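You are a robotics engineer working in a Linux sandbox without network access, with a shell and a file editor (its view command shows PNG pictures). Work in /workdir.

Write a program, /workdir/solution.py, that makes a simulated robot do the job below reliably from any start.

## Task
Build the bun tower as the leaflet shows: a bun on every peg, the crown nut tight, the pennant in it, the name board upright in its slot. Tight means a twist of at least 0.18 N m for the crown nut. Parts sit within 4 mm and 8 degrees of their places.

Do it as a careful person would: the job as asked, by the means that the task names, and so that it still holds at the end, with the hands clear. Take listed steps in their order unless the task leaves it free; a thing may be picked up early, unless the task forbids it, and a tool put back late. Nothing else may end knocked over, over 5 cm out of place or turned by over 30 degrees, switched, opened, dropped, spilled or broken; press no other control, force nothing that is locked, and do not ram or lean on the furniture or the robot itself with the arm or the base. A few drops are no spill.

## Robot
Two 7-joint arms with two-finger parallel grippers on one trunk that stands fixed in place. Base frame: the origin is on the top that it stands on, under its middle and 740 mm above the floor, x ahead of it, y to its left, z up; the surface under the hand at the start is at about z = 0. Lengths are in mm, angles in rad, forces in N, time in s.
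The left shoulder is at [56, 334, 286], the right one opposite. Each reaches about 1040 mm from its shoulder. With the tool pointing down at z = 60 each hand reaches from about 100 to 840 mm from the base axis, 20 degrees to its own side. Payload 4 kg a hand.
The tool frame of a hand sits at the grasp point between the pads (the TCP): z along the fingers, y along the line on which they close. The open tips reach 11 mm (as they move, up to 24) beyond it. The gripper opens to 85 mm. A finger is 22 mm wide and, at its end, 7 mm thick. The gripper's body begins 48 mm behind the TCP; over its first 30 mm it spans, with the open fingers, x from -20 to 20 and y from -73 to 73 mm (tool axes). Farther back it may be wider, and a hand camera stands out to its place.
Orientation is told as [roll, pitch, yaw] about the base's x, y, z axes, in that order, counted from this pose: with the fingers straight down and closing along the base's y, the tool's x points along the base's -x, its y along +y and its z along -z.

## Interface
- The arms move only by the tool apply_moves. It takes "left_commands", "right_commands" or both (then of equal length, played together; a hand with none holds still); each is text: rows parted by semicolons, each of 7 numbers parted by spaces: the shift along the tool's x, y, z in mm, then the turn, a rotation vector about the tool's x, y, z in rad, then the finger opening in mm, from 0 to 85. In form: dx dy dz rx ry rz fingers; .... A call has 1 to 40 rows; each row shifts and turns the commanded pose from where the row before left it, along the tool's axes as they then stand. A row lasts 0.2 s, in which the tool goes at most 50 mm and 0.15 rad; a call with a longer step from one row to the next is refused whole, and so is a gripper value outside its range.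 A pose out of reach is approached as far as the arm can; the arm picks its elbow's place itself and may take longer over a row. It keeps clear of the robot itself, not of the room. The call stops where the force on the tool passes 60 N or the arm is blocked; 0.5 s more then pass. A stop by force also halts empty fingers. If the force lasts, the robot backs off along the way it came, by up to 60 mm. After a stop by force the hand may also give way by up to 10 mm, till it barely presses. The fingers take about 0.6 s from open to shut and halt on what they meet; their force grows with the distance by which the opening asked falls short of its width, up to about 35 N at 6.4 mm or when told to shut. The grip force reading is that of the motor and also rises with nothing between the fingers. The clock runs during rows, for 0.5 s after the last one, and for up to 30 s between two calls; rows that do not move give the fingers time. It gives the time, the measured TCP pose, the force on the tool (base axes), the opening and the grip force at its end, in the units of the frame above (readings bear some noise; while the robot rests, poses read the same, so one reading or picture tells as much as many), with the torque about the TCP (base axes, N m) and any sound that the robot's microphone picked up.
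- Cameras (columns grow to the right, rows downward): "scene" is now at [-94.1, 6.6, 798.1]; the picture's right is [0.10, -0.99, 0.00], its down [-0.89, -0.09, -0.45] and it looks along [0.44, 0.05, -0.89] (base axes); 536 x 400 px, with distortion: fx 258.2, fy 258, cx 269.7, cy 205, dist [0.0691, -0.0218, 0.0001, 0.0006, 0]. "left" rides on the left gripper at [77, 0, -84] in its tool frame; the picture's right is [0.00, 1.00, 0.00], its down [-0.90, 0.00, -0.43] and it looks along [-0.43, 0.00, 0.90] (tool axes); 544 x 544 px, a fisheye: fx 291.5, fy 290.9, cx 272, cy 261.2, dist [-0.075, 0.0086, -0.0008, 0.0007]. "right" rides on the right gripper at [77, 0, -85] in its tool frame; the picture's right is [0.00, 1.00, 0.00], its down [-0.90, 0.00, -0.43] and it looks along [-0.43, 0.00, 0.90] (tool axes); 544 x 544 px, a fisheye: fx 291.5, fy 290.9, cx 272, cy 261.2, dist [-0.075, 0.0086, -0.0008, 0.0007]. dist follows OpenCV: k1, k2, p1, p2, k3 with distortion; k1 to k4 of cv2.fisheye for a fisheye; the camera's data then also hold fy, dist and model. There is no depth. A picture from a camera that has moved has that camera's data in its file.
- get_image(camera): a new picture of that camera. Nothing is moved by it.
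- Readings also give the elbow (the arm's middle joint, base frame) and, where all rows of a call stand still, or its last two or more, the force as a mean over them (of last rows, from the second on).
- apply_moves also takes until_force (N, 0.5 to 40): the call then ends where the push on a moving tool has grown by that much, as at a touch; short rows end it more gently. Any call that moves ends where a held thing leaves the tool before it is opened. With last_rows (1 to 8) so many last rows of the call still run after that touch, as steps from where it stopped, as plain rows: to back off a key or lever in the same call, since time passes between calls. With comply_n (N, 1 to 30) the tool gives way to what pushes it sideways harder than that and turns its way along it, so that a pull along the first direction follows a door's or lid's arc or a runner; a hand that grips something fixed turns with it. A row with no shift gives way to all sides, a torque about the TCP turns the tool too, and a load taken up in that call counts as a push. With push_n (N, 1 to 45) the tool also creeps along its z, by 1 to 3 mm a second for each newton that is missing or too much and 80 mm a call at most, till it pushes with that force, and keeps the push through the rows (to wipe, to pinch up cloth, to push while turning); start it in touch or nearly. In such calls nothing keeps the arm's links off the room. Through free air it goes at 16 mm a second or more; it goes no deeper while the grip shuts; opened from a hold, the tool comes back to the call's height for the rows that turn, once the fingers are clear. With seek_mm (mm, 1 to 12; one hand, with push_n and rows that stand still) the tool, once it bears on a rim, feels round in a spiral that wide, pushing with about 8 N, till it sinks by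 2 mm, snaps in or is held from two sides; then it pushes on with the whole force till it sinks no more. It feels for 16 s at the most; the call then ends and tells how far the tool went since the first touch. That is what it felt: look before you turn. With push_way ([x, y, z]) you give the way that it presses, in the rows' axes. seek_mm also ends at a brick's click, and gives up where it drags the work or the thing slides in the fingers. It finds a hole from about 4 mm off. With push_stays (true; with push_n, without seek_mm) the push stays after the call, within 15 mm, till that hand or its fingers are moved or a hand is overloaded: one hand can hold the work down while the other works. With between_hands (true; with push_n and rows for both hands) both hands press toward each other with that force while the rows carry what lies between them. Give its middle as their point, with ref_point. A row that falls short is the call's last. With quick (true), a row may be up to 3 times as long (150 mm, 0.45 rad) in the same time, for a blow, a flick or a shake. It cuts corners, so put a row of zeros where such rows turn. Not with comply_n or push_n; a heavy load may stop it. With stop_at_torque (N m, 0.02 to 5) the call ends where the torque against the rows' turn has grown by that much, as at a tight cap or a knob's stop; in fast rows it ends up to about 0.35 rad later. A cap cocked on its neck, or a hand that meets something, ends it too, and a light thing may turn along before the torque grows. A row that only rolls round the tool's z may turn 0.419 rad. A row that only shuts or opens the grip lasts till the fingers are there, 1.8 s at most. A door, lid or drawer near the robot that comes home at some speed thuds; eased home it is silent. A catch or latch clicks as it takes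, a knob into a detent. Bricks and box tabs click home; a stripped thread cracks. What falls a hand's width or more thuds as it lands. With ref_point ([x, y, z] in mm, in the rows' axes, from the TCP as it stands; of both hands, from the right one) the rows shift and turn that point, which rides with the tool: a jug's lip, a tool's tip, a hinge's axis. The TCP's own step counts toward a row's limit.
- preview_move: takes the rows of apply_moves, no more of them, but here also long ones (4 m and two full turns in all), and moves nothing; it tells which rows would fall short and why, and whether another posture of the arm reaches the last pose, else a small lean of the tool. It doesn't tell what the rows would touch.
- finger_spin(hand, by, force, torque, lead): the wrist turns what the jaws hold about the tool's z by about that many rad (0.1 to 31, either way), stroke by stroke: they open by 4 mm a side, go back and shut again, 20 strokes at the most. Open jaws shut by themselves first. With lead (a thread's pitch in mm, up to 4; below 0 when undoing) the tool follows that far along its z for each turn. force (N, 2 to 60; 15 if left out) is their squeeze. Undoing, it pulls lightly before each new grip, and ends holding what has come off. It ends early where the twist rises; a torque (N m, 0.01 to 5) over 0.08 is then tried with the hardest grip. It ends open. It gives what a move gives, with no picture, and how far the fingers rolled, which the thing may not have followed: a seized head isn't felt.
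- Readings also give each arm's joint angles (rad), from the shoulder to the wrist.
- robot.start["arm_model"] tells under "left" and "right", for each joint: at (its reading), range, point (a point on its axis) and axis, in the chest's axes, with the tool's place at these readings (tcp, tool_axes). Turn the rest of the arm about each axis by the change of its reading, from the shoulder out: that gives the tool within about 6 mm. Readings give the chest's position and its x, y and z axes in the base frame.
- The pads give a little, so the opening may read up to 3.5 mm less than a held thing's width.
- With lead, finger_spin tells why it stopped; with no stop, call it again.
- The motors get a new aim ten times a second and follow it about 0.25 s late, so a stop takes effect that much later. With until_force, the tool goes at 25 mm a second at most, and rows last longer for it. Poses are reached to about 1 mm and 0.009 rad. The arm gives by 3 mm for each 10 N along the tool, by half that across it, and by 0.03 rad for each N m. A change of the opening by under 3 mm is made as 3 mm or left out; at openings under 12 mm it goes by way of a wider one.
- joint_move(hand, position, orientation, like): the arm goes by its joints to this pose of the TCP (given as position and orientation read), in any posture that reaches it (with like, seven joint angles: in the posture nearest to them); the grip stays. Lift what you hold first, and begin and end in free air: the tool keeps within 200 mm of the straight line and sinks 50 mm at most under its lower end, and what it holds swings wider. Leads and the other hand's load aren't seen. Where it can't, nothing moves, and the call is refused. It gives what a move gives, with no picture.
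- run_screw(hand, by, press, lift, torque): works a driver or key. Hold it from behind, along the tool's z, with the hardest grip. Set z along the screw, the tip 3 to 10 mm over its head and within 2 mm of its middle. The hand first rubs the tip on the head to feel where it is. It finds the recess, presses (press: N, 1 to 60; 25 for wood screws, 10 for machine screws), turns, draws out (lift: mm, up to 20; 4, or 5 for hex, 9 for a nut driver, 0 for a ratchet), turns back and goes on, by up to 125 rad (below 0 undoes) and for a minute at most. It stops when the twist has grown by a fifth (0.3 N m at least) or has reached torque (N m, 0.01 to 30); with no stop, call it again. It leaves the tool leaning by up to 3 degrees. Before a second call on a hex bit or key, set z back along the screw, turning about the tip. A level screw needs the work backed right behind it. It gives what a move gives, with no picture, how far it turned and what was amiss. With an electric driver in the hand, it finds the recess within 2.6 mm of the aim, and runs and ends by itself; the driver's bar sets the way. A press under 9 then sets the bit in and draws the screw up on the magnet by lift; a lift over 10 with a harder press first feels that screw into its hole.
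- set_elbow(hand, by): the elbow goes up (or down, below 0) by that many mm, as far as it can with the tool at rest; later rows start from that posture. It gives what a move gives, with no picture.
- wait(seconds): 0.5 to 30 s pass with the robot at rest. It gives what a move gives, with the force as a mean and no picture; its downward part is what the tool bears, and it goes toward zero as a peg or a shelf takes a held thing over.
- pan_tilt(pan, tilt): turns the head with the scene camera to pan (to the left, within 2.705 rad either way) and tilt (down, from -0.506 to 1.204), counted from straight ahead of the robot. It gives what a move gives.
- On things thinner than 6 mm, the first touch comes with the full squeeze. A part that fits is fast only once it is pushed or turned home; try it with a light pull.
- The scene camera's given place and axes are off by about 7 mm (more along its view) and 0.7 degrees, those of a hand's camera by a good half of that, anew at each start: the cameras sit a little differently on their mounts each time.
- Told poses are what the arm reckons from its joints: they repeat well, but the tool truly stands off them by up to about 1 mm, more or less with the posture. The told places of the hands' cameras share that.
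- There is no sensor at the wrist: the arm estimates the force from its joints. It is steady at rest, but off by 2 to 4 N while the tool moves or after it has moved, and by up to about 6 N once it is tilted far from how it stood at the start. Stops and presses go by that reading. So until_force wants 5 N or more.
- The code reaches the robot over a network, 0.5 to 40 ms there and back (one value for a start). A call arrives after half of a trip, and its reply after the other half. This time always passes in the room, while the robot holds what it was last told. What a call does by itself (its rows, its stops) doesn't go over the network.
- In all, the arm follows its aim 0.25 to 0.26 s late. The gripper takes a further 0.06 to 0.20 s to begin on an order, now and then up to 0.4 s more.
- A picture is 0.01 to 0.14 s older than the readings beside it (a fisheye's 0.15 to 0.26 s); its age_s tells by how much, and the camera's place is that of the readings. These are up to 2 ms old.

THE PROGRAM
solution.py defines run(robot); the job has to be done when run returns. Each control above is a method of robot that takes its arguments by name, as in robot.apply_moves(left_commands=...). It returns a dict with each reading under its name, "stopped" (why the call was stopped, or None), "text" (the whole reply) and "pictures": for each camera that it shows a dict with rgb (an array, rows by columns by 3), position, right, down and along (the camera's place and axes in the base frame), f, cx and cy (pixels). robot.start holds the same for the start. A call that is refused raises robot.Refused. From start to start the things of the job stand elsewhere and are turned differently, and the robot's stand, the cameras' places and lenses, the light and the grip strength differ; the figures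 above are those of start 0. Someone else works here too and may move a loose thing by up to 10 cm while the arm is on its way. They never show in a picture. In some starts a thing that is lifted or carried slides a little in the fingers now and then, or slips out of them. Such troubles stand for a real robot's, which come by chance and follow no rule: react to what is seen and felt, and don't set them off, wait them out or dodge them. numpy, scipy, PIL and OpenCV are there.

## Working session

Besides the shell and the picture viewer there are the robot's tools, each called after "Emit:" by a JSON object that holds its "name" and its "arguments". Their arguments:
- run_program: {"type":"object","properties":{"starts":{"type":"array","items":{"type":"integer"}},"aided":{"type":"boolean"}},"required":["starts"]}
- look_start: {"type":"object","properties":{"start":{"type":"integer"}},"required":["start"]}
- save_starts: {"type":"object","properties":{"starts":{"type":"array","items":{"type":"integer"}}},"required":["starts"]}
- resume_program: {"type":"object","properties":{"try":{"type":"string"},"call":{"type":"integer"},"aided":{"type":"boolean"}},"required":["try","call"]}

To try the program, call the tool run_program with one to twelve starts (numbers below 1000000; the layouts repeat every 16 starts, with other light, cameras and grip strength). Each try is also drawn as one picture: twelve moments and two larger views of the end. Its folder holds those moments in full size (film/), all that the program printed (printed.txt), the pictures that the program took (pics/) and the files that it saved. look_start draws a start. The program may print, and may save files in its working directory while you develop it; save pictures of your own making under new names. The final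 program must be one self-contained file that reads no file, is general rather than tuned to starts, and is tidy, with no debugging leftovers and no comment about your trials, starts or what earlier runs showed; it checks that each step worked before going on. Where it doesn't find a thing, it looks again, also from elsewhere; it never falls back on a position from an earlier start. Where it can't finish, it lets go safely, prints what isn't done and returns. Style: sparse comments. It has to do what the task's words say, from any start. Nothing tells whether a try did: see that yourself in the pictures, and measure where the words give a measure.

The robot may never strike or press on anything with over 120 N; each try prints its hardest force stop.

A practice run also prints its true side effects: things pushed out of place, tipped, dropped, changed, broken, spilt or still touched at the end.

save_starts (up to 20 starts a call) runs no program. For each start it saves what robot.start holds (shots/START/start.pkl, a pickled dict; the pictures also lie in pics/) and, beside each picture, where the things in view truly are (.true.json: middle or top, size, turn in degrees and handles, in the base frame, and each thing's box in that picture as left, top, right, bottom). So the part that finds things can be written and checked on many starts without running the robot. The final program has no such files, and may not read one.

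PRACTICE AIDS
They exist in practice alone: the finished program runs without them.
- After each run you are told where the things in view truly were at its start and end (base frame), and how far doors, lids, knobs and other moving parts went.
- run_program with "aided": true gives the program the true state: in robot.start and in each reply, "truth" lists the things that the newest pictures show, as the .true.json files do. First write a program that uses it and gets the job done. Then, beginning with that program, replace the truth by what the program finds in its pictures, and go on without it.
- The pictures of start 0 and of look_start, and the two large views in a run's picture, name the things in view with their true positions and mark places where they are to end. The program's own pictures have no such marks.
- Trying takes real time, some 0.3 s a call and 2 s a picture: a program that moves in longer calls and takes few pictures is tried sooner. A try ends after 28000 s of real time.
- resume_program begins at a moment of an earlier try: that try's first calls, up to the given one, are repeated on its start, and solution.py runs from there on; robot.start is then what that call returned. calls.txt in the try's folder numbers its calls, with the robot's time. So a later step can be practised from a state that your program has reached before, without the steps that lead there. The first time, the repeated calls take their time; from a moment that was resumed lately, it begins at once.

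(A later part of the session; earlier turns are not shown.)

```bash
cd /workdir && ls -la . src && cat src/p0_head.py src/p1_vision.py
```

```text
.:
total 23556
drwxr-xr-x  8 agent agent     4096 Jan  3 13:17 .
drwxr-xr-x 22 root  root      4096 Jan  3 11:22 ..
-rw-r--r--  1 agent agent     2351 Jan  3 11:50 ba.py
-rw-r--r--  1 agent agent     2761 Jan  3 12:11 base0.py
-rw-r--r--  1 agent agent 23982399 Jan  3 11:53 cal0.pkl
-rw-r--r--  1 agent agent     1912 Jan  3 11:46 cam.py
-rw-r--r--  1 agent agent     1087 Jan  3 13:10 devlog.py
-rw-r--r--  1 agent agent     2030 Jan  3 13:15 dv.py
-rw-r--r--  1 agent agent     1218 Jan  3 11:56 g.py
-rw-r--r--  1 agent agent      824 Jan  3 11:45 mont.py
drwxr-xr-x  2 agent agent     4096 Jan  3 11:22 pics
drwxr-xr-x 18 agent agent     4096 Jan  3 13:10 runs
drwxr-xr-x 18 agent agent     4096 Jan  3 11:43 shots
-rw-r--r--  1 agent agent    15809 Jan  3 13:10 solution.py
drwxr-xr-x  2 agent agent     4096 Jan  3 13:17 src
drwxr-xr-x  3 agent agent     4096 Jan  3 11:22 start0
-rw-r--r--  1 agent agent     1110 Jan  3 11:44 t1.py
-rw-r--r--  1 agent agent     1062 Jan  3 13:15 t10.py
-rw-r--r--  1 agent agent     1952 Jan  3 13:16 t11.py
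-rw-r--r--  1 agent agent     1437 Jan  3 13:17 t12.py
-rw-r--r--  1 agent agent     1533 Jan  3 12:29 t2.py
-rw-r--r--  1 agent agent      786 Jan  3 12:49 t3.py
-rw-r--r--  1 agent agent      674 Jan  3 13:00 t4.py
-rw-r--r--  1 agent agent     1386 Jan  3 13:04 t5.py
-rw-r--r--  1 agent agent      719 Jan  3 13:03 t6.py
-rw-r--r--  1 agent agent     1034 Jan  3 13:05 t7.py
-rw-r--r--  1 agent agent      371 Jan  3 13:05 t8.py
-rw-r--r--  1 agent agent     3055 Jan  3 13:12 t9.py
drwxr-xr-x  2 agent agent     4096 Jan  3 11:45 v

src:
total 48
drwxr-xr-x 2 agent agent 4096 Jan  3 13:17 .
drwxr-xr-x 8 agent agent 4096 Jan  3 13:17 ..
-rw-r--r-- 1 agent agent 1616 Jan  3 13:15 p0_head.py
-rw-r--r-- 1 agent agent 8608 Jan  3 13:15 p1_vision.py
-rw-r--r-- 1 agent agent 5011 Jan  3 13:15 p2_arm.py
-rw-r--r-- 1 agent agent 2884 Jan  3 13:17 p3_parts.py
-rw-r--r-- 1 agent agent 8305 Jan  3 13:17 p4_find.py
"""Build the bun tower: buns and tiers in the leaflet's order, then crown nut, pennant and name board."""
import itertools
from collections import namedtuple

import cv2
import numpy as np
from scipy import ndimage
from scipy.optimize import least_squares
from scipy.spatial.transform import Rotation

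UP = np.array([0.0, 0.0, 1.0])


def unit(v):
    return v / (np.linalg.norm(v, axis=-1, keepdims=True) + 1e-12)


def wrap(angle, period=2 * np.pi):
    return (angle + period / 2) % period - period / 2


def turned(vector):
    return Rotation.from_rotvec(vector).as_matrix()


def heading(angle):
    return np.array([np.cos(angle), np.sin(angle), 0.0])


def bearing(v):
    return np.arctan2(v[..., 1], v[..., 0])


def apart(a, b):
    return np.hypot(a[..., 0] - b[..., 0], a[..., 1] - b[..., 1])


class Pose(namedtuple("Pose", "position rotation")):
    @staticmethod
    def upright(position, yaw=0.0):
        return Pose(np.array(position, float), turned(UP * yaw))

    @property
    def yaw(self):
        return bearing(self.rotation[:, 0])

    @property
    def tilt(self):
        return np.arccos(np.clip(self.rotation[2, 2], -1, 1))

    def carry(self, points):
        return np.asarray(points, float) @ self.rotation.T + self.position

    def __matmul__(self, other):
        return Pose(self.carry(other.position), self.rotation @ other.rotation)

    def inverse(self):
        return Pose(-self.position @ self.rotation, self.rotation.T)

    def shifted(self, by):
        return Pose(self.position + by, self.rotation)

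    def raised(self, by):
        return self.shifted(UP * by)


class View:
    """One picture with its camera; colours are scaled so that the table's wood reads (1, 1, 1)."""

    def __init__(self, picture, mount=np.zeros(6)):
        axes = np.array([picture[k] for k in ("right", "down", "along")], float).T
        self.told = np.array(picture["position"], float), Rotation.from_matrix(axes).as_matrix()
        self.remount(mount)
        self.focal = np.array([picture["f"], picture.get("fy", picture["f"])])
        self.centre = np.array([picture["cx"], picture["cy"]])
        self.fisheye = picture.get("model") == "fisheye"
        dist = list(picture.get("dist", [0, 0, 0, 0]))
        self.poly = (dist[:4] if self.fisheye else dist[:2])[::-1] + [1.0]
        rgb = cv2.GaussianBlur(np.asarray(picture["rgb"], np.float32), (0, 0), 0.6)
        r, g, b = cv2.split(rgb + 4)
        woody = (r > 70) & (r > 1.08 * g) & (r < 1.5 * g) & (r > 1.45 * b) & (r < 2.3 * b)
        wood = np.median(rgb[woody], axis=0) if woody.sum() > 500 else (185, 152, 110)
        self.colour = rgb / np.float32(wood)
        r, g, b = cv2.split(self.colour)
        self.light = (r + g + b) / 3
        pairs = {"red": (r, g), "gold": (g, b), "green": (g, r), "white": (b, r), "pink": (np.minimum(r, b), g)}
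        self.field = {name: 2 * (more - less) / (more + less + 0.2) for name, (more, less) in pairs.items()}
        self.field["dark"] = -np.log(self.light + 0.15)
        u, v = np.log((r + 0.03) / (g + 0.03)), np.log((g + 0.03) / (b + 0.03))
        lit = self.light > 0.2
        tests = {"wood": (abs(u) < 0.12) & (u + v > -0.17) & (u + v < 0.35) & (self.light > 0.5),
                 "red": (u - 0.6 * v > 0.2) & (v > -0.5) & lit,
                 "gold": (v > 0.22) & (abs(u) < 0.4) & lit,
                 "brass": (v > 0.5) & (abs(u) < 0.5) & lit,
                 "green": (u < -0.27) & (v > -0.2) & lit,
                 "white": (v < -0.06) & (u + v < -0.15) & (u > -0.3) & (self.light > 0.55),
                 "pink": (u > 0.4) & (v < -0.5) & lit,
                 "dark": self.light < 0.36}
        self.mask = {name: np.float32(test) for name, test in tests.items()}

    def remount(self, mount):
        position, axes = self.told
        self.position = position + axes @ mount[:3]
        self.axes = axes @ turned(mount[3:] / 1000)

    def project(self, points):
        q = (np.asarray(points, float) - self.position) @ self.axes
        side = np.hypot(q[..., 0], q[..., 1]) + 1e-9
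        off = np.minimum(np.arctan2(side, q[..., 2]), 1.5 if self.fisheye else 1.1)
        t = off if self.fisheye else np.tan(off)
        return q[..., :2] * (t * np.polyval(self.poly, t * t) / side)[..., None] * self.focal + self.centre

    def rays(self, pixels):
        x = (np.asarray(pixels, float) - self.centre) / self.focal
        t = d = np.hypot(x[..., 0], x[..., 1]) + 1e-9
        for _ in range(10):
            t = d / np.polyval(self.poly, t * t)
        off = t if self.fisheye else np.arctan(t)
        return np.concatenate([x * (np.sin(off) / d)[..., None], np.cos(off)[..., None]], -1) @ self.axes.T

    def hit(self, pixels, z):
        rays = self.rays(pixels)
        return self.position + rays * ((z - self.position[2]) / np.minimum(rays[..., 2], -1e-3))[..., None]

    def pixel_size(self, point):
        return np.linalg.norm(point - self.position) / self.focal[0]

    def read(self, image, pixels):
        pixels = np.asarray(pixels, np.float32)
        flat = pixels.reshape(-1, pixels.shape[-2] if pixels.ndim > 1 else 1, 2)
        values = cv2.remap(image, flat, None, cv2.INTER_LINEAR)
        return values.reshape(pixels.shape[:-1] + image.shape[2:])

    def at(self, image, points):
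        return self.read(image, self.project(points))

    def share(self, name, points):
        return self.at(self.mask[name], points).mean(axis=-1)


def circle(radius, z, count=72):
    a = np.linspace(0, 2 * np.pi, count, endpoint=False)
    return np.c_[radius * np.cos(a), radius * np.sin(a), np.full(count, float(z))]


def lathe(*profile):
    return np.vstack([circle(radius, z) for radius, z in profile])


def box(x, y, z):
    return np.array(list(itertools.product(x, y, z)), float)


def outline(view, points, pose):
    """Evenly spaced points on the silhouette of a convex body, and their outward normals in the picture."""
    world = pose.carry(points)
    sight = unit(world.mean(axis=0) - view.position)
    across = unit(np.cross(view.axes[:, 1], sight))
    q = (world - view.position) @ np.array([across, np.cross(sight, across), sight]).T
    hull = cv2.convexHull(np.float32(q[:, :2] / np.maximum(q[:, 2:], 1) * 1000), returnPoints=False)[:, 0]
    hull = np.append(hull, hull[0])
    run = np.r_[0, np.cumsum(np.linalg.norm(np.diff(view.project(world[hull]), axis=0), axis=1))]
    steps = np.linspace(0, run[-1], int(np.clip(run[-1] / 2.5, 24, 200)), endpoint=False)

    def along(shift):
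        return np.stack([np.interp((steps + shift) % run[-1], run, points[hull, k]) for k in range(3)], 1)

    tangent = view.project(pose.carry(along(1.5))) - view.project(pose.carry(along(-1.5)))
    return along(0), unit(tangent[:, ::-1] * (1, -1))


# kind "step": the field is higher inside the silhouette than outside; "line": it dips on it
Contour = namedtuple("Contour", "points field kind least keep", defaults=("step", 0.1, None))


def find_edges(view, contour, pose, reach):
    points, normals = outline(view, contour.points, pose)
    if contour.keep:
        kept = contour.keep(points)
        points, normals = points[kept], normals[kept]
    if not len(points):
        return points, normals, np.zeros((0, 2)), np.zeros(0, bool)
    pixels = view.project(pose.carry(points))
    offsets = np.arange(-reach - 4, reach + 4.1, 0.5)
    probes = pixels[:, None] + normals[:, None] * offsets[:, None]
    profile = view.read(view.field[contour.field], probes)
    if contour.kind == "step":
        strength = -6.4 * ndimage.gaussian_filter1d(profile, 1.6, axis=1, order=1)
        change = ndimage.gaussian_filter1d(view.read(view.colour, probes), 1.4, axis=1, order=1)
        sharp = np.linalg.norm(change, axis=2) * (strength > 0)
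    else:
        sharp = strength = ndimage.gaussian_filter1d(profile, 4, axis=1) - ndimage.gaussian_filter1d(profile, 1, axis=1)
    if contour.field != "dark":
        strength *= ndimage.minimum_filter1d(view.read(view.light, probes), 9, axis=1) > 0.13
    best = np.argmax((strength * np.exp(-0.5 * (offsets / (1.2 * reach)) ** 2))[:, 7:-7], axis=1) + 7
    rows = np.arange(len(best))
    good = strength[rows, best] > contour.least
    for _ in range(3):
        best += np.argmax([sharp[rows, best + k] for k in (-1, 0, 1)], axis=0) - 1
    before, peak, after = (sharp[rows, best + k] for k in (-1, 0, 1))
    shift = offsets[best] + 0.25 * np.clip((before - after) / np.minimum(before - 2 * peak + after, -1e-6), -1, 1)
    return points, normals, pixels + normals * shift[:, None], good


def fit(view, contours, pose, slack=(20, 20, 0, 0, 0, 0), axes=np.eye(3), pivot=0.0, reach=6.0):
    """Pull a body's contours onto the picture; gives its pose and the share of the contours that match.

    slack: how far the body may shift along the axes, and turn about them at its height `pivot`."""
    slack = np.array(slack, float)
    free = np.flatnonzero(slack)

    def placed(x):
        move = np.zeros(6)
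        move[free] = x[:-1] * slack[free]
        rotation = turned(axes @ move[3:]) @ pose.rotation
        return Pose(pose.position + axes @ move[:3] + pivot * (pose.rotation - rotation)[:, 2], rotation)

    x = np.zeros(len(free) + 1)
    first = max(reach / view.pixel_size(pose.position), 2.0)
    for span in (first, max(first / 2, 2.0), max(first / 4, 2.0), 2.0):
        found = [find_edges(view, contour, placed(x), span) for contour in contours]
        points, normals, edges, good = (np.concatenate(part) for part in zip(*found))
        if good.sum() < 6:
            return pose, 0.0

        def misses(x):
            blur = 0.15 * x[-1]
            return ((view.project(placed(x).carry(points)) - edges) * normals).sum(axis=1) + blur

        miss = misses(x)
        slope = np.stack([(misses(x + 1e-3 * step) - miss) * 1e3 for step in np.eye(len(x))], 1)
        step = np.zeros(len(x))
        for scale in np.geomspace(span, max(span / 5, 0.7), 8):
            weight = good / (1 + ((miss + slope @ step) / scale) ** 2) ** 2
            step = -np.linalg.solve(slope.T * weight @ slope + np.eye(len(x)), slope.T * weight @ miss + x)
        x = x + step
    return placed(x), float(np.mean(good & (abs(misses(x)) < 1.0)))
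```

```bash
cd /workdir && cat src/p2_arm.py src/p3_parts.py
```

```text
FINGERS_DOWN = np.diag([-1.0, 1.0, -1.0])
WRIST, NEAREST, FARTHEST = 309.5, 262.0, 715.0


class Setback(Exception):
    """A step went wrong in a way that is worth a fresh look and another try."""


def tool_axes(facing, lean=0.0):
    """Fingers down, the camera on the side `facing`, the wrist leaning to that side by `lean`."""
    out = heading(facing)
    x, z = np.cos(lean) * out - np.sin(lean) * UP, -np.sin(lean) * out - np.cos(lean) * UP
    return np.array([x, np.cross(z, x), z]).T


def rotation_vector(rotation):
    return Rotation.from_matrix(rotation).as_rotvec()


class Arm:
    def __init__(self, robot, name):
        self.robot, self.name = robot, name
        self.inward = 1 if name == "right" else -1
        self.shoulder = np.array([60.0, -330.0 * self.inward, 286.0])
        self.mount = np.zeros(6)
        self.opening = 85.0
        self.read(robot.start)
        self.aim = self.pose

    def read(self, reply):
        self.reply = reply
        rotation = Rotation.from_euler("xyz", reply[self.name + "_orientation"]).as_matrix() @ FINGERS_DOWN
        self.pose = Pose(np.array(reply[self.name + "_position"], float), rotation)
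        self.gap = reply[self.name + "_finger_gap"]
        self.force = np.array(reply[self.name + "_force"], float)

    def polar(self, pose):
        """The wrist's azimuth and distance from the shoulder's axis, and the hand's turn against that azimuth."""
        wrist = pose.position - WRIST * pose.rotation[:, 2] - self.shoulder
        return bearing(wrist), np.hypot(*wrist[:2]), wrap(bearing(pose.rotation[:, 0]) - bearing(wrist))

    def reaches(self, pose):
        wrist = pose.position - WRIST * pose.rotation[:, 2] - self.shoulder
        return NEAREST < np.linalg.norm(wrist) < FARTHEST and np.hypot(*wrist[:2]) > 150 and abs(bearing(wrist)) < 2.2

    def station(self, azimuth, radius, turn, z):
        azimuth, turn = azimuth * self.inward, turn * self.inward
        position = self.shoulder + radius * heading(azimuth)
        return Pose(np.array([*position[:2], z]), tool_axes(azimuth + turn))

    def rows(self, poses, step):
        rows, (position, rotation) = [], self.aim
        for pose in poses:
            shift, turn = pose.position - position, rotation_vector(rotation.T @ pose.rotation)
            count = int(np.ceil(max(np.linalg.norm(shift) / step, np.linalg.norm(turn) / 0.145, 1e-6)))
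            for _ in range(count):
                rows.append((*(shift @ rotation / count), *(turn / count)))
                rotation = rotation @ turned(turn / count)
            position = pose.position
        return rows

    def text(self, rows):
        return ";".join(" ".join(f"{value:.5f}" for value in (*row, self.opening)) for row in rows)

    def move(self, *poses, step=45.0, rest=0, **options):
        """Go through the poses in straight lines; False if the arm was stopped or fell short."""
        rows = self.rows(poses, step) + [(0,) * 6] * rest
        for first in range(0, len(rows), 40):
            self.read(self.robot.apply_moves(**{self.name + "_commands": self.text(rows[first:first + 40])}, **options))
            if self.reply["stopped"] or "out of reach" in self.reply["text"]:
                self.aim = self.pose
                return False
        self.aim = poses[-1] if poses else self.aim
        if "push_n" in options or np.linalg.norm(self.pose.position - self.aim.position) > 3.5:
            self.aim = self.pose
        return True

    def fingers(self, opening):
        self.opening = opening
        self.move(rest=2)

    def path(self, goal, height):
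        """Up to `height`, round the shoulder without winding the wrist past its stop, and down to the goal."""
        ends = []
        for pose in (self.aim, goal):
            azimuth, radius, turn = self.polar(pose)
            tilt = rotation_vector(tool_axes(azimuth + turn).T @ pose.rotation)
            ends.append(np.array([azimuth, radius, turn, *tilt]))
        wound = self.inward * self.reply[self.name + "_joint angles"][6]
        ends[0][2] = wound + wrap(ends[0][2] - wound)
        nearest = ends[0][2] + wrap(ends[1][2] - ends[0][2])
        ends[1][2] = nearest if abs(nearest) < 3.3 else ends[1][2]
        change = ends[1] - ends[0]
        sweep = abs(change[0] + change[2]) + np.linalg.norm(change[3:])
        count = int(max(sweep / 0.14, np.hypot(change[0] * max(ends[0][1], ends[1][1]), change[1]) / 43)) + 1
        poses = []
        for azimuth, radius, turn, *tilt in np.linspace(*ends, count + 1):
            rotation = tool_axes(azimuth + turn) @ turned(tilt)
            rise = height - WRIST * rotation[2, 2] - self.shoulder[2]
            radius = min(radius, np.sqrt(FARTHEST ** 2 - rise ** 2))
            poses.append(Pose(self.shoulder + radius * heading(azimuth) + rise * UP + WRIST * rotation[:, 2], rotation))
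        return poses + [goal]

    def picture(self):
        return View(self.robot.get_image(camera=self.name)["pictures"][self.name], self.mount)
# A part's own frame has its origin in the middle of its underside and z up.
# body: upright cylinders (x, y, radius, top). entry: how far it slides onto its seat.
Kind = namedtuple("Kind", "name contours body grips opening entry")
# The pads meet the part at `height`, `depth` from their ends, and stay above `floor`.
Grip = namedtuple("Grip", "lean height width depth floor")
Deck = namedtuple("Deck", "kind colour radius seat face pegs circle first")


def grips(leans, *shape):
    return [Grip(lean, *shape) for lean in leans]


def peg_places(count, radius):
    return circle(radius, 0, count)


def disc_body(radius, face, sleeve, count, pegs):
    return [(0, 0, radius, face), (0, 0, 11, sleeve)] + [(x, y, 3, face + 12) for x, y, _ in peg_places(count, pegs)]


STAMP_HEIGHT = 28.8
BUN = Kind("bun", [Contour(circle(11.5, STAMP_HEIGHT), "red", least=0.08)], [(0, 0, 22.5, 20), (0, 0, 16, 31)],
           grips((0, 0.25, -0.25, 0.45, -0.45, 0.6), 9, 44.3, 5, 2.8), 62, 12)
BASE = Kind("base", [Contour(lathe((92, 0), (92, 23), (91, 24)), "red")],
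            disc_body(93, 24, 70, 5, 64.5) + [(0, 0, 4, 184)] + [(-105, y, 10, 22) for y in range(-32, 33, 16)],
            [], 0, 0)
WIDE = Kind("wide tier", [Contour(lathe((76, 0), (76, 6)), "gold")], disc_body(76, 6, 52, 4, 52),
            grips((0.45, -0.45, 0.6), 39, 22, 12, 15), 48, 114)
SMALL = Kind("small tier", [Contour(lathe((64, 0), (64, 6)), "green")], disc_body(64, 6, 52, 3, 40),
             grips((0, 0.25, -0.25, 0.45, -0.45), 39, 22, 12, 15), 48, 62)
NUT_TOP = [Contour(circle(5, 32), "dark"), Contour(lathe((9, 20), (9, 32)), "gold", keep=lambda p: p[:, 2] > 31.9)]
NUT = Kind("crown nut", NUT_TOP + [Contour(lathe((13.6, 0), (13.6, 12)), "gold", keep=lambda p: p[:, 2] < 0.1)],
           [(0, 0, 14.5, 32)], grips((0,), 8, 26.8, 5, 3) + grips((0.3, -0.3, 0.5, 0.65), 25, 18, 7, 16), 50, 4)
FLAG = np.array([(2.8, 0, 26), (2.8, 0, 54), (46, 0, 40)])
KNOB = lathe((3, 55), (6.5, 59), (6.5, 68), (4.3, 72))
PENNANT = Kind("pennant", [Contour(FLAG, "pink", least=0.2), Contour(KNOB, "gold")],
               [(0, 0, 7, 72), (18, 0, 6, 49), (38, 0, 8, 44)], grips((0, 0.25, -0.25), 63.5, 12.9, 8, 55), 36, 18)
BORDER = Contour(box([-2], (-33.5, 33.5), (12.7, 42)), "dark", "line", 0.05)
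BOARD = Kind("name board", [Contour(box((-2, 2), (-35, 35), (0, 44)), "dark", least=0.2, keep=lambda p: p[:, 2] > 18)],
             [(0, y, 8, 44) for y in range(-27, 28, 18)], grips((0.2, 0.1, 0.35, 0, 0.5), 34, 70, 9, 19), 85, 16)
SLOT = Contour(box((-112.5, -97.5), (-39.3, 39.3), (0, 22)), "red", keep=lambda p: p[:, 0] < -98)

DECKS = [Deck(BASE, "red", 92, 0, 24, 5, 64.5, 0), Deck(WIDE, "gold", 76, 70, 6, 4, 52, np.pi / 4),
         Deck(SMALL, "green", 64, 122, 6, 3, 40, 0)]
NUT_LOOSE, NUT_TIGHT, PENNANT_SEAT, BOARD_SEAT = 180.0, 174.0, 188.0, (-105.0, 0.0, 6.0)
PENNANT_IN_RACK, BOARD_IN_RACK = 7.0, 6.0
```

```bash
cd /workdir && cat src/p4_find.py devlog.py dv.py t12.py
```

```text
Sighting = namedtuple("Sighting", "kind pose score")
SLIDE_AND_TURN = (8, 8, 0, 0, 0, 0.15)


def top_view(view, z, cell):
    """A grid of places at height z under the camera, and where each of them is in the picture."""
    half = min(1.3 * (view.position[2] - z) + 60, 500)
    ticks = np.arange(-half, half, cell)
    grid = np.stack(np.meshgrid(view.position[0] + ticks, view.position[1] + ticks, z, indexing="ij"), -1)[:, :, 0]
    return grid, view.project(grid)


def ring_mean(image, inner, outer, cell):
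    ticks = cell * np.arange(-(outer // cell) - 1, outer // cell + 2)
    radius = np.hypot(*np.meshgrid(ticks, ticks))
    kernel = np.clip(0.5 + np.minimum(radius - (inner or -cell), outer - radius) / cell, 0, 1)
    return cv2.filter2D(image, -1, np.float32(kernel / kernel.sum()))


def peaks(score, grid, least, spacing, most=30):
    """The best local maxima of a score, as places on the table."""
    size = 2 * int(spacing / (grid[1, 0, 0] - grid[0, 0, 0])) + 1
    found = (score > least) & (score == ndimage.maximum_filter(score, size))
    places = []
    for place in grid[found][np.argsort(-score[found])][:300] * (1, 1, 0):
        if len(places) < most and all(apart(place, other) > spacing for other in places):
            places.append(place)
    return places


def blobs(view, colour, z, inside, outside, least, cell, most=30):
    grid, pixels = top_view(view, z, cell)
    image = view.read(view.mask[colour], pixels)
    score = ring_mean(image, *inside, cell) - ring_mean(image, *outside, cell)
    return peaks(score, grid, least, inside[1] + 8, most)


def best_match(view, probes, place, spread=0, cell=3, yaws=np.linspace(-np.pi, np.pi, 48, endpoint=False)):
    """The upright pose near a place at which probes (colour, weight, points) score highest."""
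    ticks = np.arange(-spread, spread + 1, cell)
    places = place + box(ticks, ticks, [0])
    rotations = Rotation.from_rotvec(np.outer(yaws, UP)).as_matrix()
    score = sum(weight * view.share(colour, places[:, None, None] + points @ rotations.transpose(0, 2, 1))
                for colour, weight, points in probes)
    which, yaw = np.unravel_index(np.argmax(score), score.shape)
    return Pose(places[which], rotations[yaw]), score.max()


def find_buns(view):
    grid, pixels = top_view(view, STAMP_HEIGHT, 1.5)
    red, white = view.read(view.field["red"], pixels), view.read(view.mask["white"], pixels)
    score = (ring_mean(red, 0, 11.5, 1.5) - ring_mean(red, 13, 16, 1.5)) * (ring_mean(white, 13, 17, 1.5) > 0.55)
    for place in peaks(score, grid, 0.06, 20, 60):
        if (view.share("white", circle(17, 22) + place) > 0.65 and view.share("white", circle(34, 12) + place) < 0.32
                and 0.02 < view.share("red", lathe((3, 30), (7, 30), (10.7, 29)) + place) < 0.8):
            pose, share = fit(view, BUN.contours, Pose.upright(place), (3, 3, 0, 0, 0, 0), reach=2)
            if share > 0.5:
                yield Sighting(BUN, pose, share)


def peg_yaw(view, deck, pose, span, taken=()):
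    """Turn a deck's pose by up to `span` so that its bare pegs lie on those in the picture."""
    turns = np.arange(-span, span, 0.006)
    angles = turns[:, None] + [2 * np.pi * peg / deck.pegs for peg in range(deck.pegs) if peg not in taken]
    feet = deck.circle * np.stack([np.cos(angles), np.sin(angles), 0 * angles], -1)
    middle = pose.carry(feet[:, :, None] + np.outer(deck.face + np.array([2.5, 6, 9.5]), UP))
    aside = unit(np.cross(middle - view.position, pose.rotation[:, 2]))
    left, *peg, right = (view.at(view.colour, middle + aside * by) for by in (-5.5, -2, 0, 2, 5.5))

    def unlike(a, b):
        return np.linalg.norm(a - b, axis=-1) / (np.linalg.norm(a + b, axis=-1) + 0.3)

    ridge = np.mean([np.minimum(unlike(part, left), unlike(part, right)) for part in peg], axis=0)
    score = np.clip(ridge - 0.7 * unlike(left, right), 0, 0.15).mean(axis=2).sum(axis=1)
    score = ndimage.gaussian_filter1d(score, 3)
    top = np.clip(score - 0.6 * score.max(), 0, None) * (abs(turns - turns[np.argmax(score)]) < 5 / deck.circle)
    if score.max() < 0.025:
        return None
    return pose @ Pose.upright((0, 0, 0), np.average(turns, weights=top))


def find_discs(view, deck, lift=0.0):
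    rims = (15, deck.radius - 6), (deck.radius + 12, deck.radius + 26)
    for place in blobs(view, deck.colour, lift + deck.face, *rims, 0.4, 4, 2):
        pose, share = fit(view, deck.kind.contours, Pose.upright(place + UP * lift), reach=12)
        if share > 0.45:
            yield pose, share


def find_tier(view, deck):
    for pose, share in find_discs(view, deck):
        pose = peg_yaw(view, deck, pose, np.pi / deck.pegs + 0.1)
        if pose:
            yield Sighting(deck.kind, pose, share)


def find_base(view):
    probes = [("red", 1, box((-110, -100), np.linspace(-36, 36, 9), [21])),
              ("red", -1, box((-110, -100), (-58, -50, 50, 58), [10])), ("red", -1, box([-128], (-30, 0, 30), [0]))]
    for pose, share in find_discs(view, DECKS[0]):
        pose, score = best_match(view, probes, pose.position, yaws=np.linspace(-np.pi, np.pi, 180))
        pose = peg_yaw(view, DECKS[0], pose, 0.15)
        if pose and score > 0.45:
            yield Sighting(BASE, pose, share * score)


def find_nuts(view):
    for place in blobs(view, "brass", 14, (0, 11), (25, 35), 0.5, 2, 6):
        pose, share = fit(view, NUT.contours, Pose.upright(place), (6, 6, 0, 0, 0, 0), reach=4)
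        bore, top = (view.at(view.light, pose.carry(circle(*ring, 12))).mean() for ring in ((1.5, 31), (7, 32)))
        if share > 0.5 and bore < 0.6 * top and view.share("brass", pose.carry(circle(7, 32))) > 0.5:
            yield Sighting(NUT, pose, share)


def find_pennants(view, z=PENNANT_IN_RACK):
    cloth = np.array([(8, 0, 34), (8, 0, 40), (8, 0, 46), (16, 0, 36), (16, 0, 44), (24, 0, 40), (32, 0, 40)])
    probes = [("pink", 1, cloth), ("brass", 1, circle(3, 65, 6)), ("brass", -0.5, circle(13, 65, 8))]
    for place in blobs(view, "pink", z + 40, (0, 10), (35, 45), 0.08, 2, 2):
        pose, score = best_match(view, probes, place + UP * z, 27)
        if score > 1.0:
            pose, share = fit(view, PENNANT.contours, pose, SLIDE_AND_TURN, reach=4)
            if share > 0.4:
                yield Sighting(PENNANT, pose, share)


def find_boards(view, z=BOARD_IN_RACK):
    along = np.linspace(-31, 31, 7)
    probes = [("dark", 1, box([0], along, (41, 44))), ("dark", 0.5, box([0], along, (22, 30))),
              ("dark", -1, box([0], (-41, 41), (36, 44))), ("dark", -0.5, box([0], along, [56])),
              ("wood", 1, box((-45, 45), along[::2], [0]))]
    for place in blobs(view, "dark", z + 30, (0, 30), (65, 85), 0.07, 3, 4):
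        if view.share("wood", circle(95, 0) + place) > 0.4:
            pose, score = best_match(view, probes, place + UP * z, 18, yaws=np.linspace(-np.pi / 2, np.pi / 2, 36))
            if score > 1.4:
                pose, share = fit(view, BOARD.contours, pose, SLIDE_AND_TURN, reach=4)
                if share > 0.5:
                    yield Sighting(BOARD, pose, share)


FINDERS = {BUN.name: find_buns, WIDE.name: lambda view: find_tier(view, DECKS[1]),
           SMALL.name: lambda view: find_tier(view, DECKS[2]), NUT.name: find_nuts,
           PENNANT.name: find_pennants, BOARD.name: find_boards}


def mount_error(marks):
    """How a hand's camera really sits, from marks (key, view, point) that stayed put between its pictures."""
    keys = list({key: None for key, _, _ in marks})
    which = np.array([keys.index(key) for key, _, _ in marks])
    place, axes, ray, z, blur = map(np.array, zip(*(
        (*view.told, ray, z, np.hypot(0.4, 0.3 * size)) for _, view, (ray, z, size) in marks)))

    def misses(mount):
        origin = place + axes @ mount[:3]
        way = np.einsum("nij,nj->ni", axes, ray @ turned(mount[3:] / 1000).T)
        seen = (origin + way * ((z - origin[:, 2]) / way[:, 2])[:, None])[:, :2]
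        mean = np.stack([np.bincount(which, c / blur ** 2) / np.bincount(which, blur ** -2) for c in seen.T], 1)
        return np.r_[((seen - mean[which]) / blur[:, None]).ravel(), mount / (5, 5, 10, 8, 8, 8)]

    rough = least_squares(misses, np.zeros(6), loss="soft_l1", f_scale=3).x
    return least_squares(misses, rough, loss="cauchy", f_scale=2).x




import time as _time
_LOG = open('log.txt', 'w', buffering=1)
np.set_printoptions(precision=1, suppress=True, linewidth=200)
def log(*a): print(*a, file=_LOG)
_move = Arm.move
def _logged(self, *poses, **k):
    ok = _move(self, *poses, **k)
    goal = poses[-1] if poses else self.aim
    std = ('position','orientation','force','moment','finger_gap','finger_force','joint angles','elbow','mean force')
    ex = [l for l in self.reply['text'].split('\n') if not l.startswith(tuple(a+'_'+b+':' for a in('left','right') for b in std)+('chest','head','t:','left joints','right joints','truth'))]
    e = np.array(self.reply[self.name+'_elbow'])
    log(f"  {self.reply['t']:.0f}", self.name[0], goal.position, 'err', self.pose.position-goal.position, (rotation_vector(self.pose.rotation@goal.rotation.T)*1000).round().astype(int),
        'F', self.force, 'g', self.gap, 'q3 %.1f q7 %.1f' % tuple(self.reply[self.name+'_joint angles'][i] for i in (2, 6)), {a: b for a, b in k.items() if a not in ('rest', 'step')} or '', ' | '.join(l[:110] for l in ex))
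    return ok
Arm.move = _logged
import glob,json,pickle,os
for f in sorted(glob.glob('/workdir/src/p[0-8]_*.py')): exec(compile(open(f).read(),f,'exec'),globals())
def pic(f):
    f=f[:-4] if f.endswith('.png') else f
    d=json.load(open(f+'.json')); d['rgb']=cv2.imread(f+'.png')[...,::-1].copy(); return d
def V(f,mount=np.zeros(6)):
    d=pic(f); v=View(d,np.array(mount,float)); v.rgb=d['rgb']; return v
M0=np.array([6.38,3.58,4.28,-6.65,0.82,1.71]); MOLD=np.array([6.19,2.71,4.37,-6.25,-0.06,0.91])
def overlay(v,sets,centre,half,size=420,pts=False):
    c=v.project(centre); r=max(half/v.pixel_size(centre),8); s=size/(2*r)
    A=np.array([[-s,0,size/2+s*c[0]],[0,-s,size/2+s*c[1]]])
    im=cv2.warpAffine(v.rgb,A,(size,size),flags=cv2.INTER_CUBIC)
    for P,pose in sets:
        if pts: q=P
        else: q=outline(v,P,pose)[0]
        for u in v.project(pose.carry(q)):
            u=A@[*u,1]
            if np.all(abs(u)<1e4): cv2.circle(im,(int(round(u[0])),int(round(u[1]))),1 if pts else 0,(0,255,255),-1)
    return im
def save(n,ims,cols=4):
    H=max(i.shape[0] for i in ims);W=max(i.shape[1] for i in ims)
    ims=[cv2.copyMakeBorder(i,0,H-i.shape[0],0,W-i.shape[1],0) for i in ims]
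    while len(ims)%cols: ims.append(np.zeros_like(ims[0]))
    cv2.imwrite(n,np.vstack([np.hstack(ims[i:i+cols]) for i in range(0,len(ims),cols)])[...,::-1])
I=np.eye(3)
def unclick(v,centre,half,size,uv):
    c=v.project(centre); r=max(half/v.pixel_size(centre),8); s=size/(2*r)
    return c-(np.array(uv,float)-size/2)/s
def tri(obs):
    A=np.zeros((3,3));b=np.zeros(3)
    for v,u in obs:
        d=v.rays(u); M=I-np.outer(d,d); A+=M; b+=M@v.position
    p=np.linalg.solve(A,b)
    return p,[round(float(np.linalg.norm(np.cross(v.rays(u),p-v.position))),1) for v,u in obs]

U=Pose.upright
np.set_printoptions(precision=1,suppress=True,linewidth=200)
def truth(n):
    T={}
    for c in ('scene','left','right'):
        for t in json.load(open(f'/workdir/shots/{n%16}/pics/000_{c}.true.json'))['things']: T[tuple(t['centre'])]=t
    return list(T.values())
from dv import *
import time,sys
MS={(3,'left'):[3.1,4.5,3.9,0,3.9,-10.6],(3,'right'):[-.5,-3.1,1.8,1.1,2.3,4],(15,'right'):[.4,3,3.9,-3.7,.6,2.9],(9,'left'):[1,-.2,-17.7,.2,-3.4,3.3],(9,'right'):[1.8,-2.4,2.6,2.4,-3.7,7.6],(6,'left'):[.8,1,-6.8,-.3,-1.5,-5.4],(6,'right'):[7.4,3.5,1.9,-3.5,2.7,-2]}
F=dict(FINDERS); F['base']=find_base
tm={k:0 for k in F};nv=0
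for n in (3,15,9,6):
    T=truth(n); out={k:[] for k in F}
    B=np.array([t['centre'] for t in T if 'model' in t['name']])
    for f in sorted(glob.glob(f'runs/014_start{n}/pics/*t.png')):
        v=V(f,MS.get((n,f[:-4].split('_')[-1]),np.zeros(6))); nv+=1
        for k,fn in F.items():
            t=time.time(); out[k]+=[(f.split('/')[-1][1:5],s) for s in fn(v)]; tm[k]+=time.time()-t
    d=np.array([apart(B,s.pose.position) for _,s in out['bun']])
    print(n,'buns seen',np.bincount(d.argmin(1)[d.min(1)<10],minlength=12),'false',[(f,s.pose.position[:2].round()) for (f,s),x in zip(out['bun'],d.min(1)) if x>=10])
    for k,nm,per in (('base','base',360),('wide tier','wide',90),('small tier','small',120),('crown nut','',0),('pennant','pennant',360),('name board','',0)):
        t=[t for t in T if nm and nm in t['name']]
        print('  ',k,(t[0]['centre'][:2],t[0]['yaw']) if t else '',' '.join(f'{f}({s.pose.position[0]:.1f},{s.pose.position[1]:.1f},{np.degrees(s.pose.yaw):.1f}|{s.score:.2f})' for f,s in out[k]))
print({k:round(t/nv,2) for k,t in tm.items()})
```

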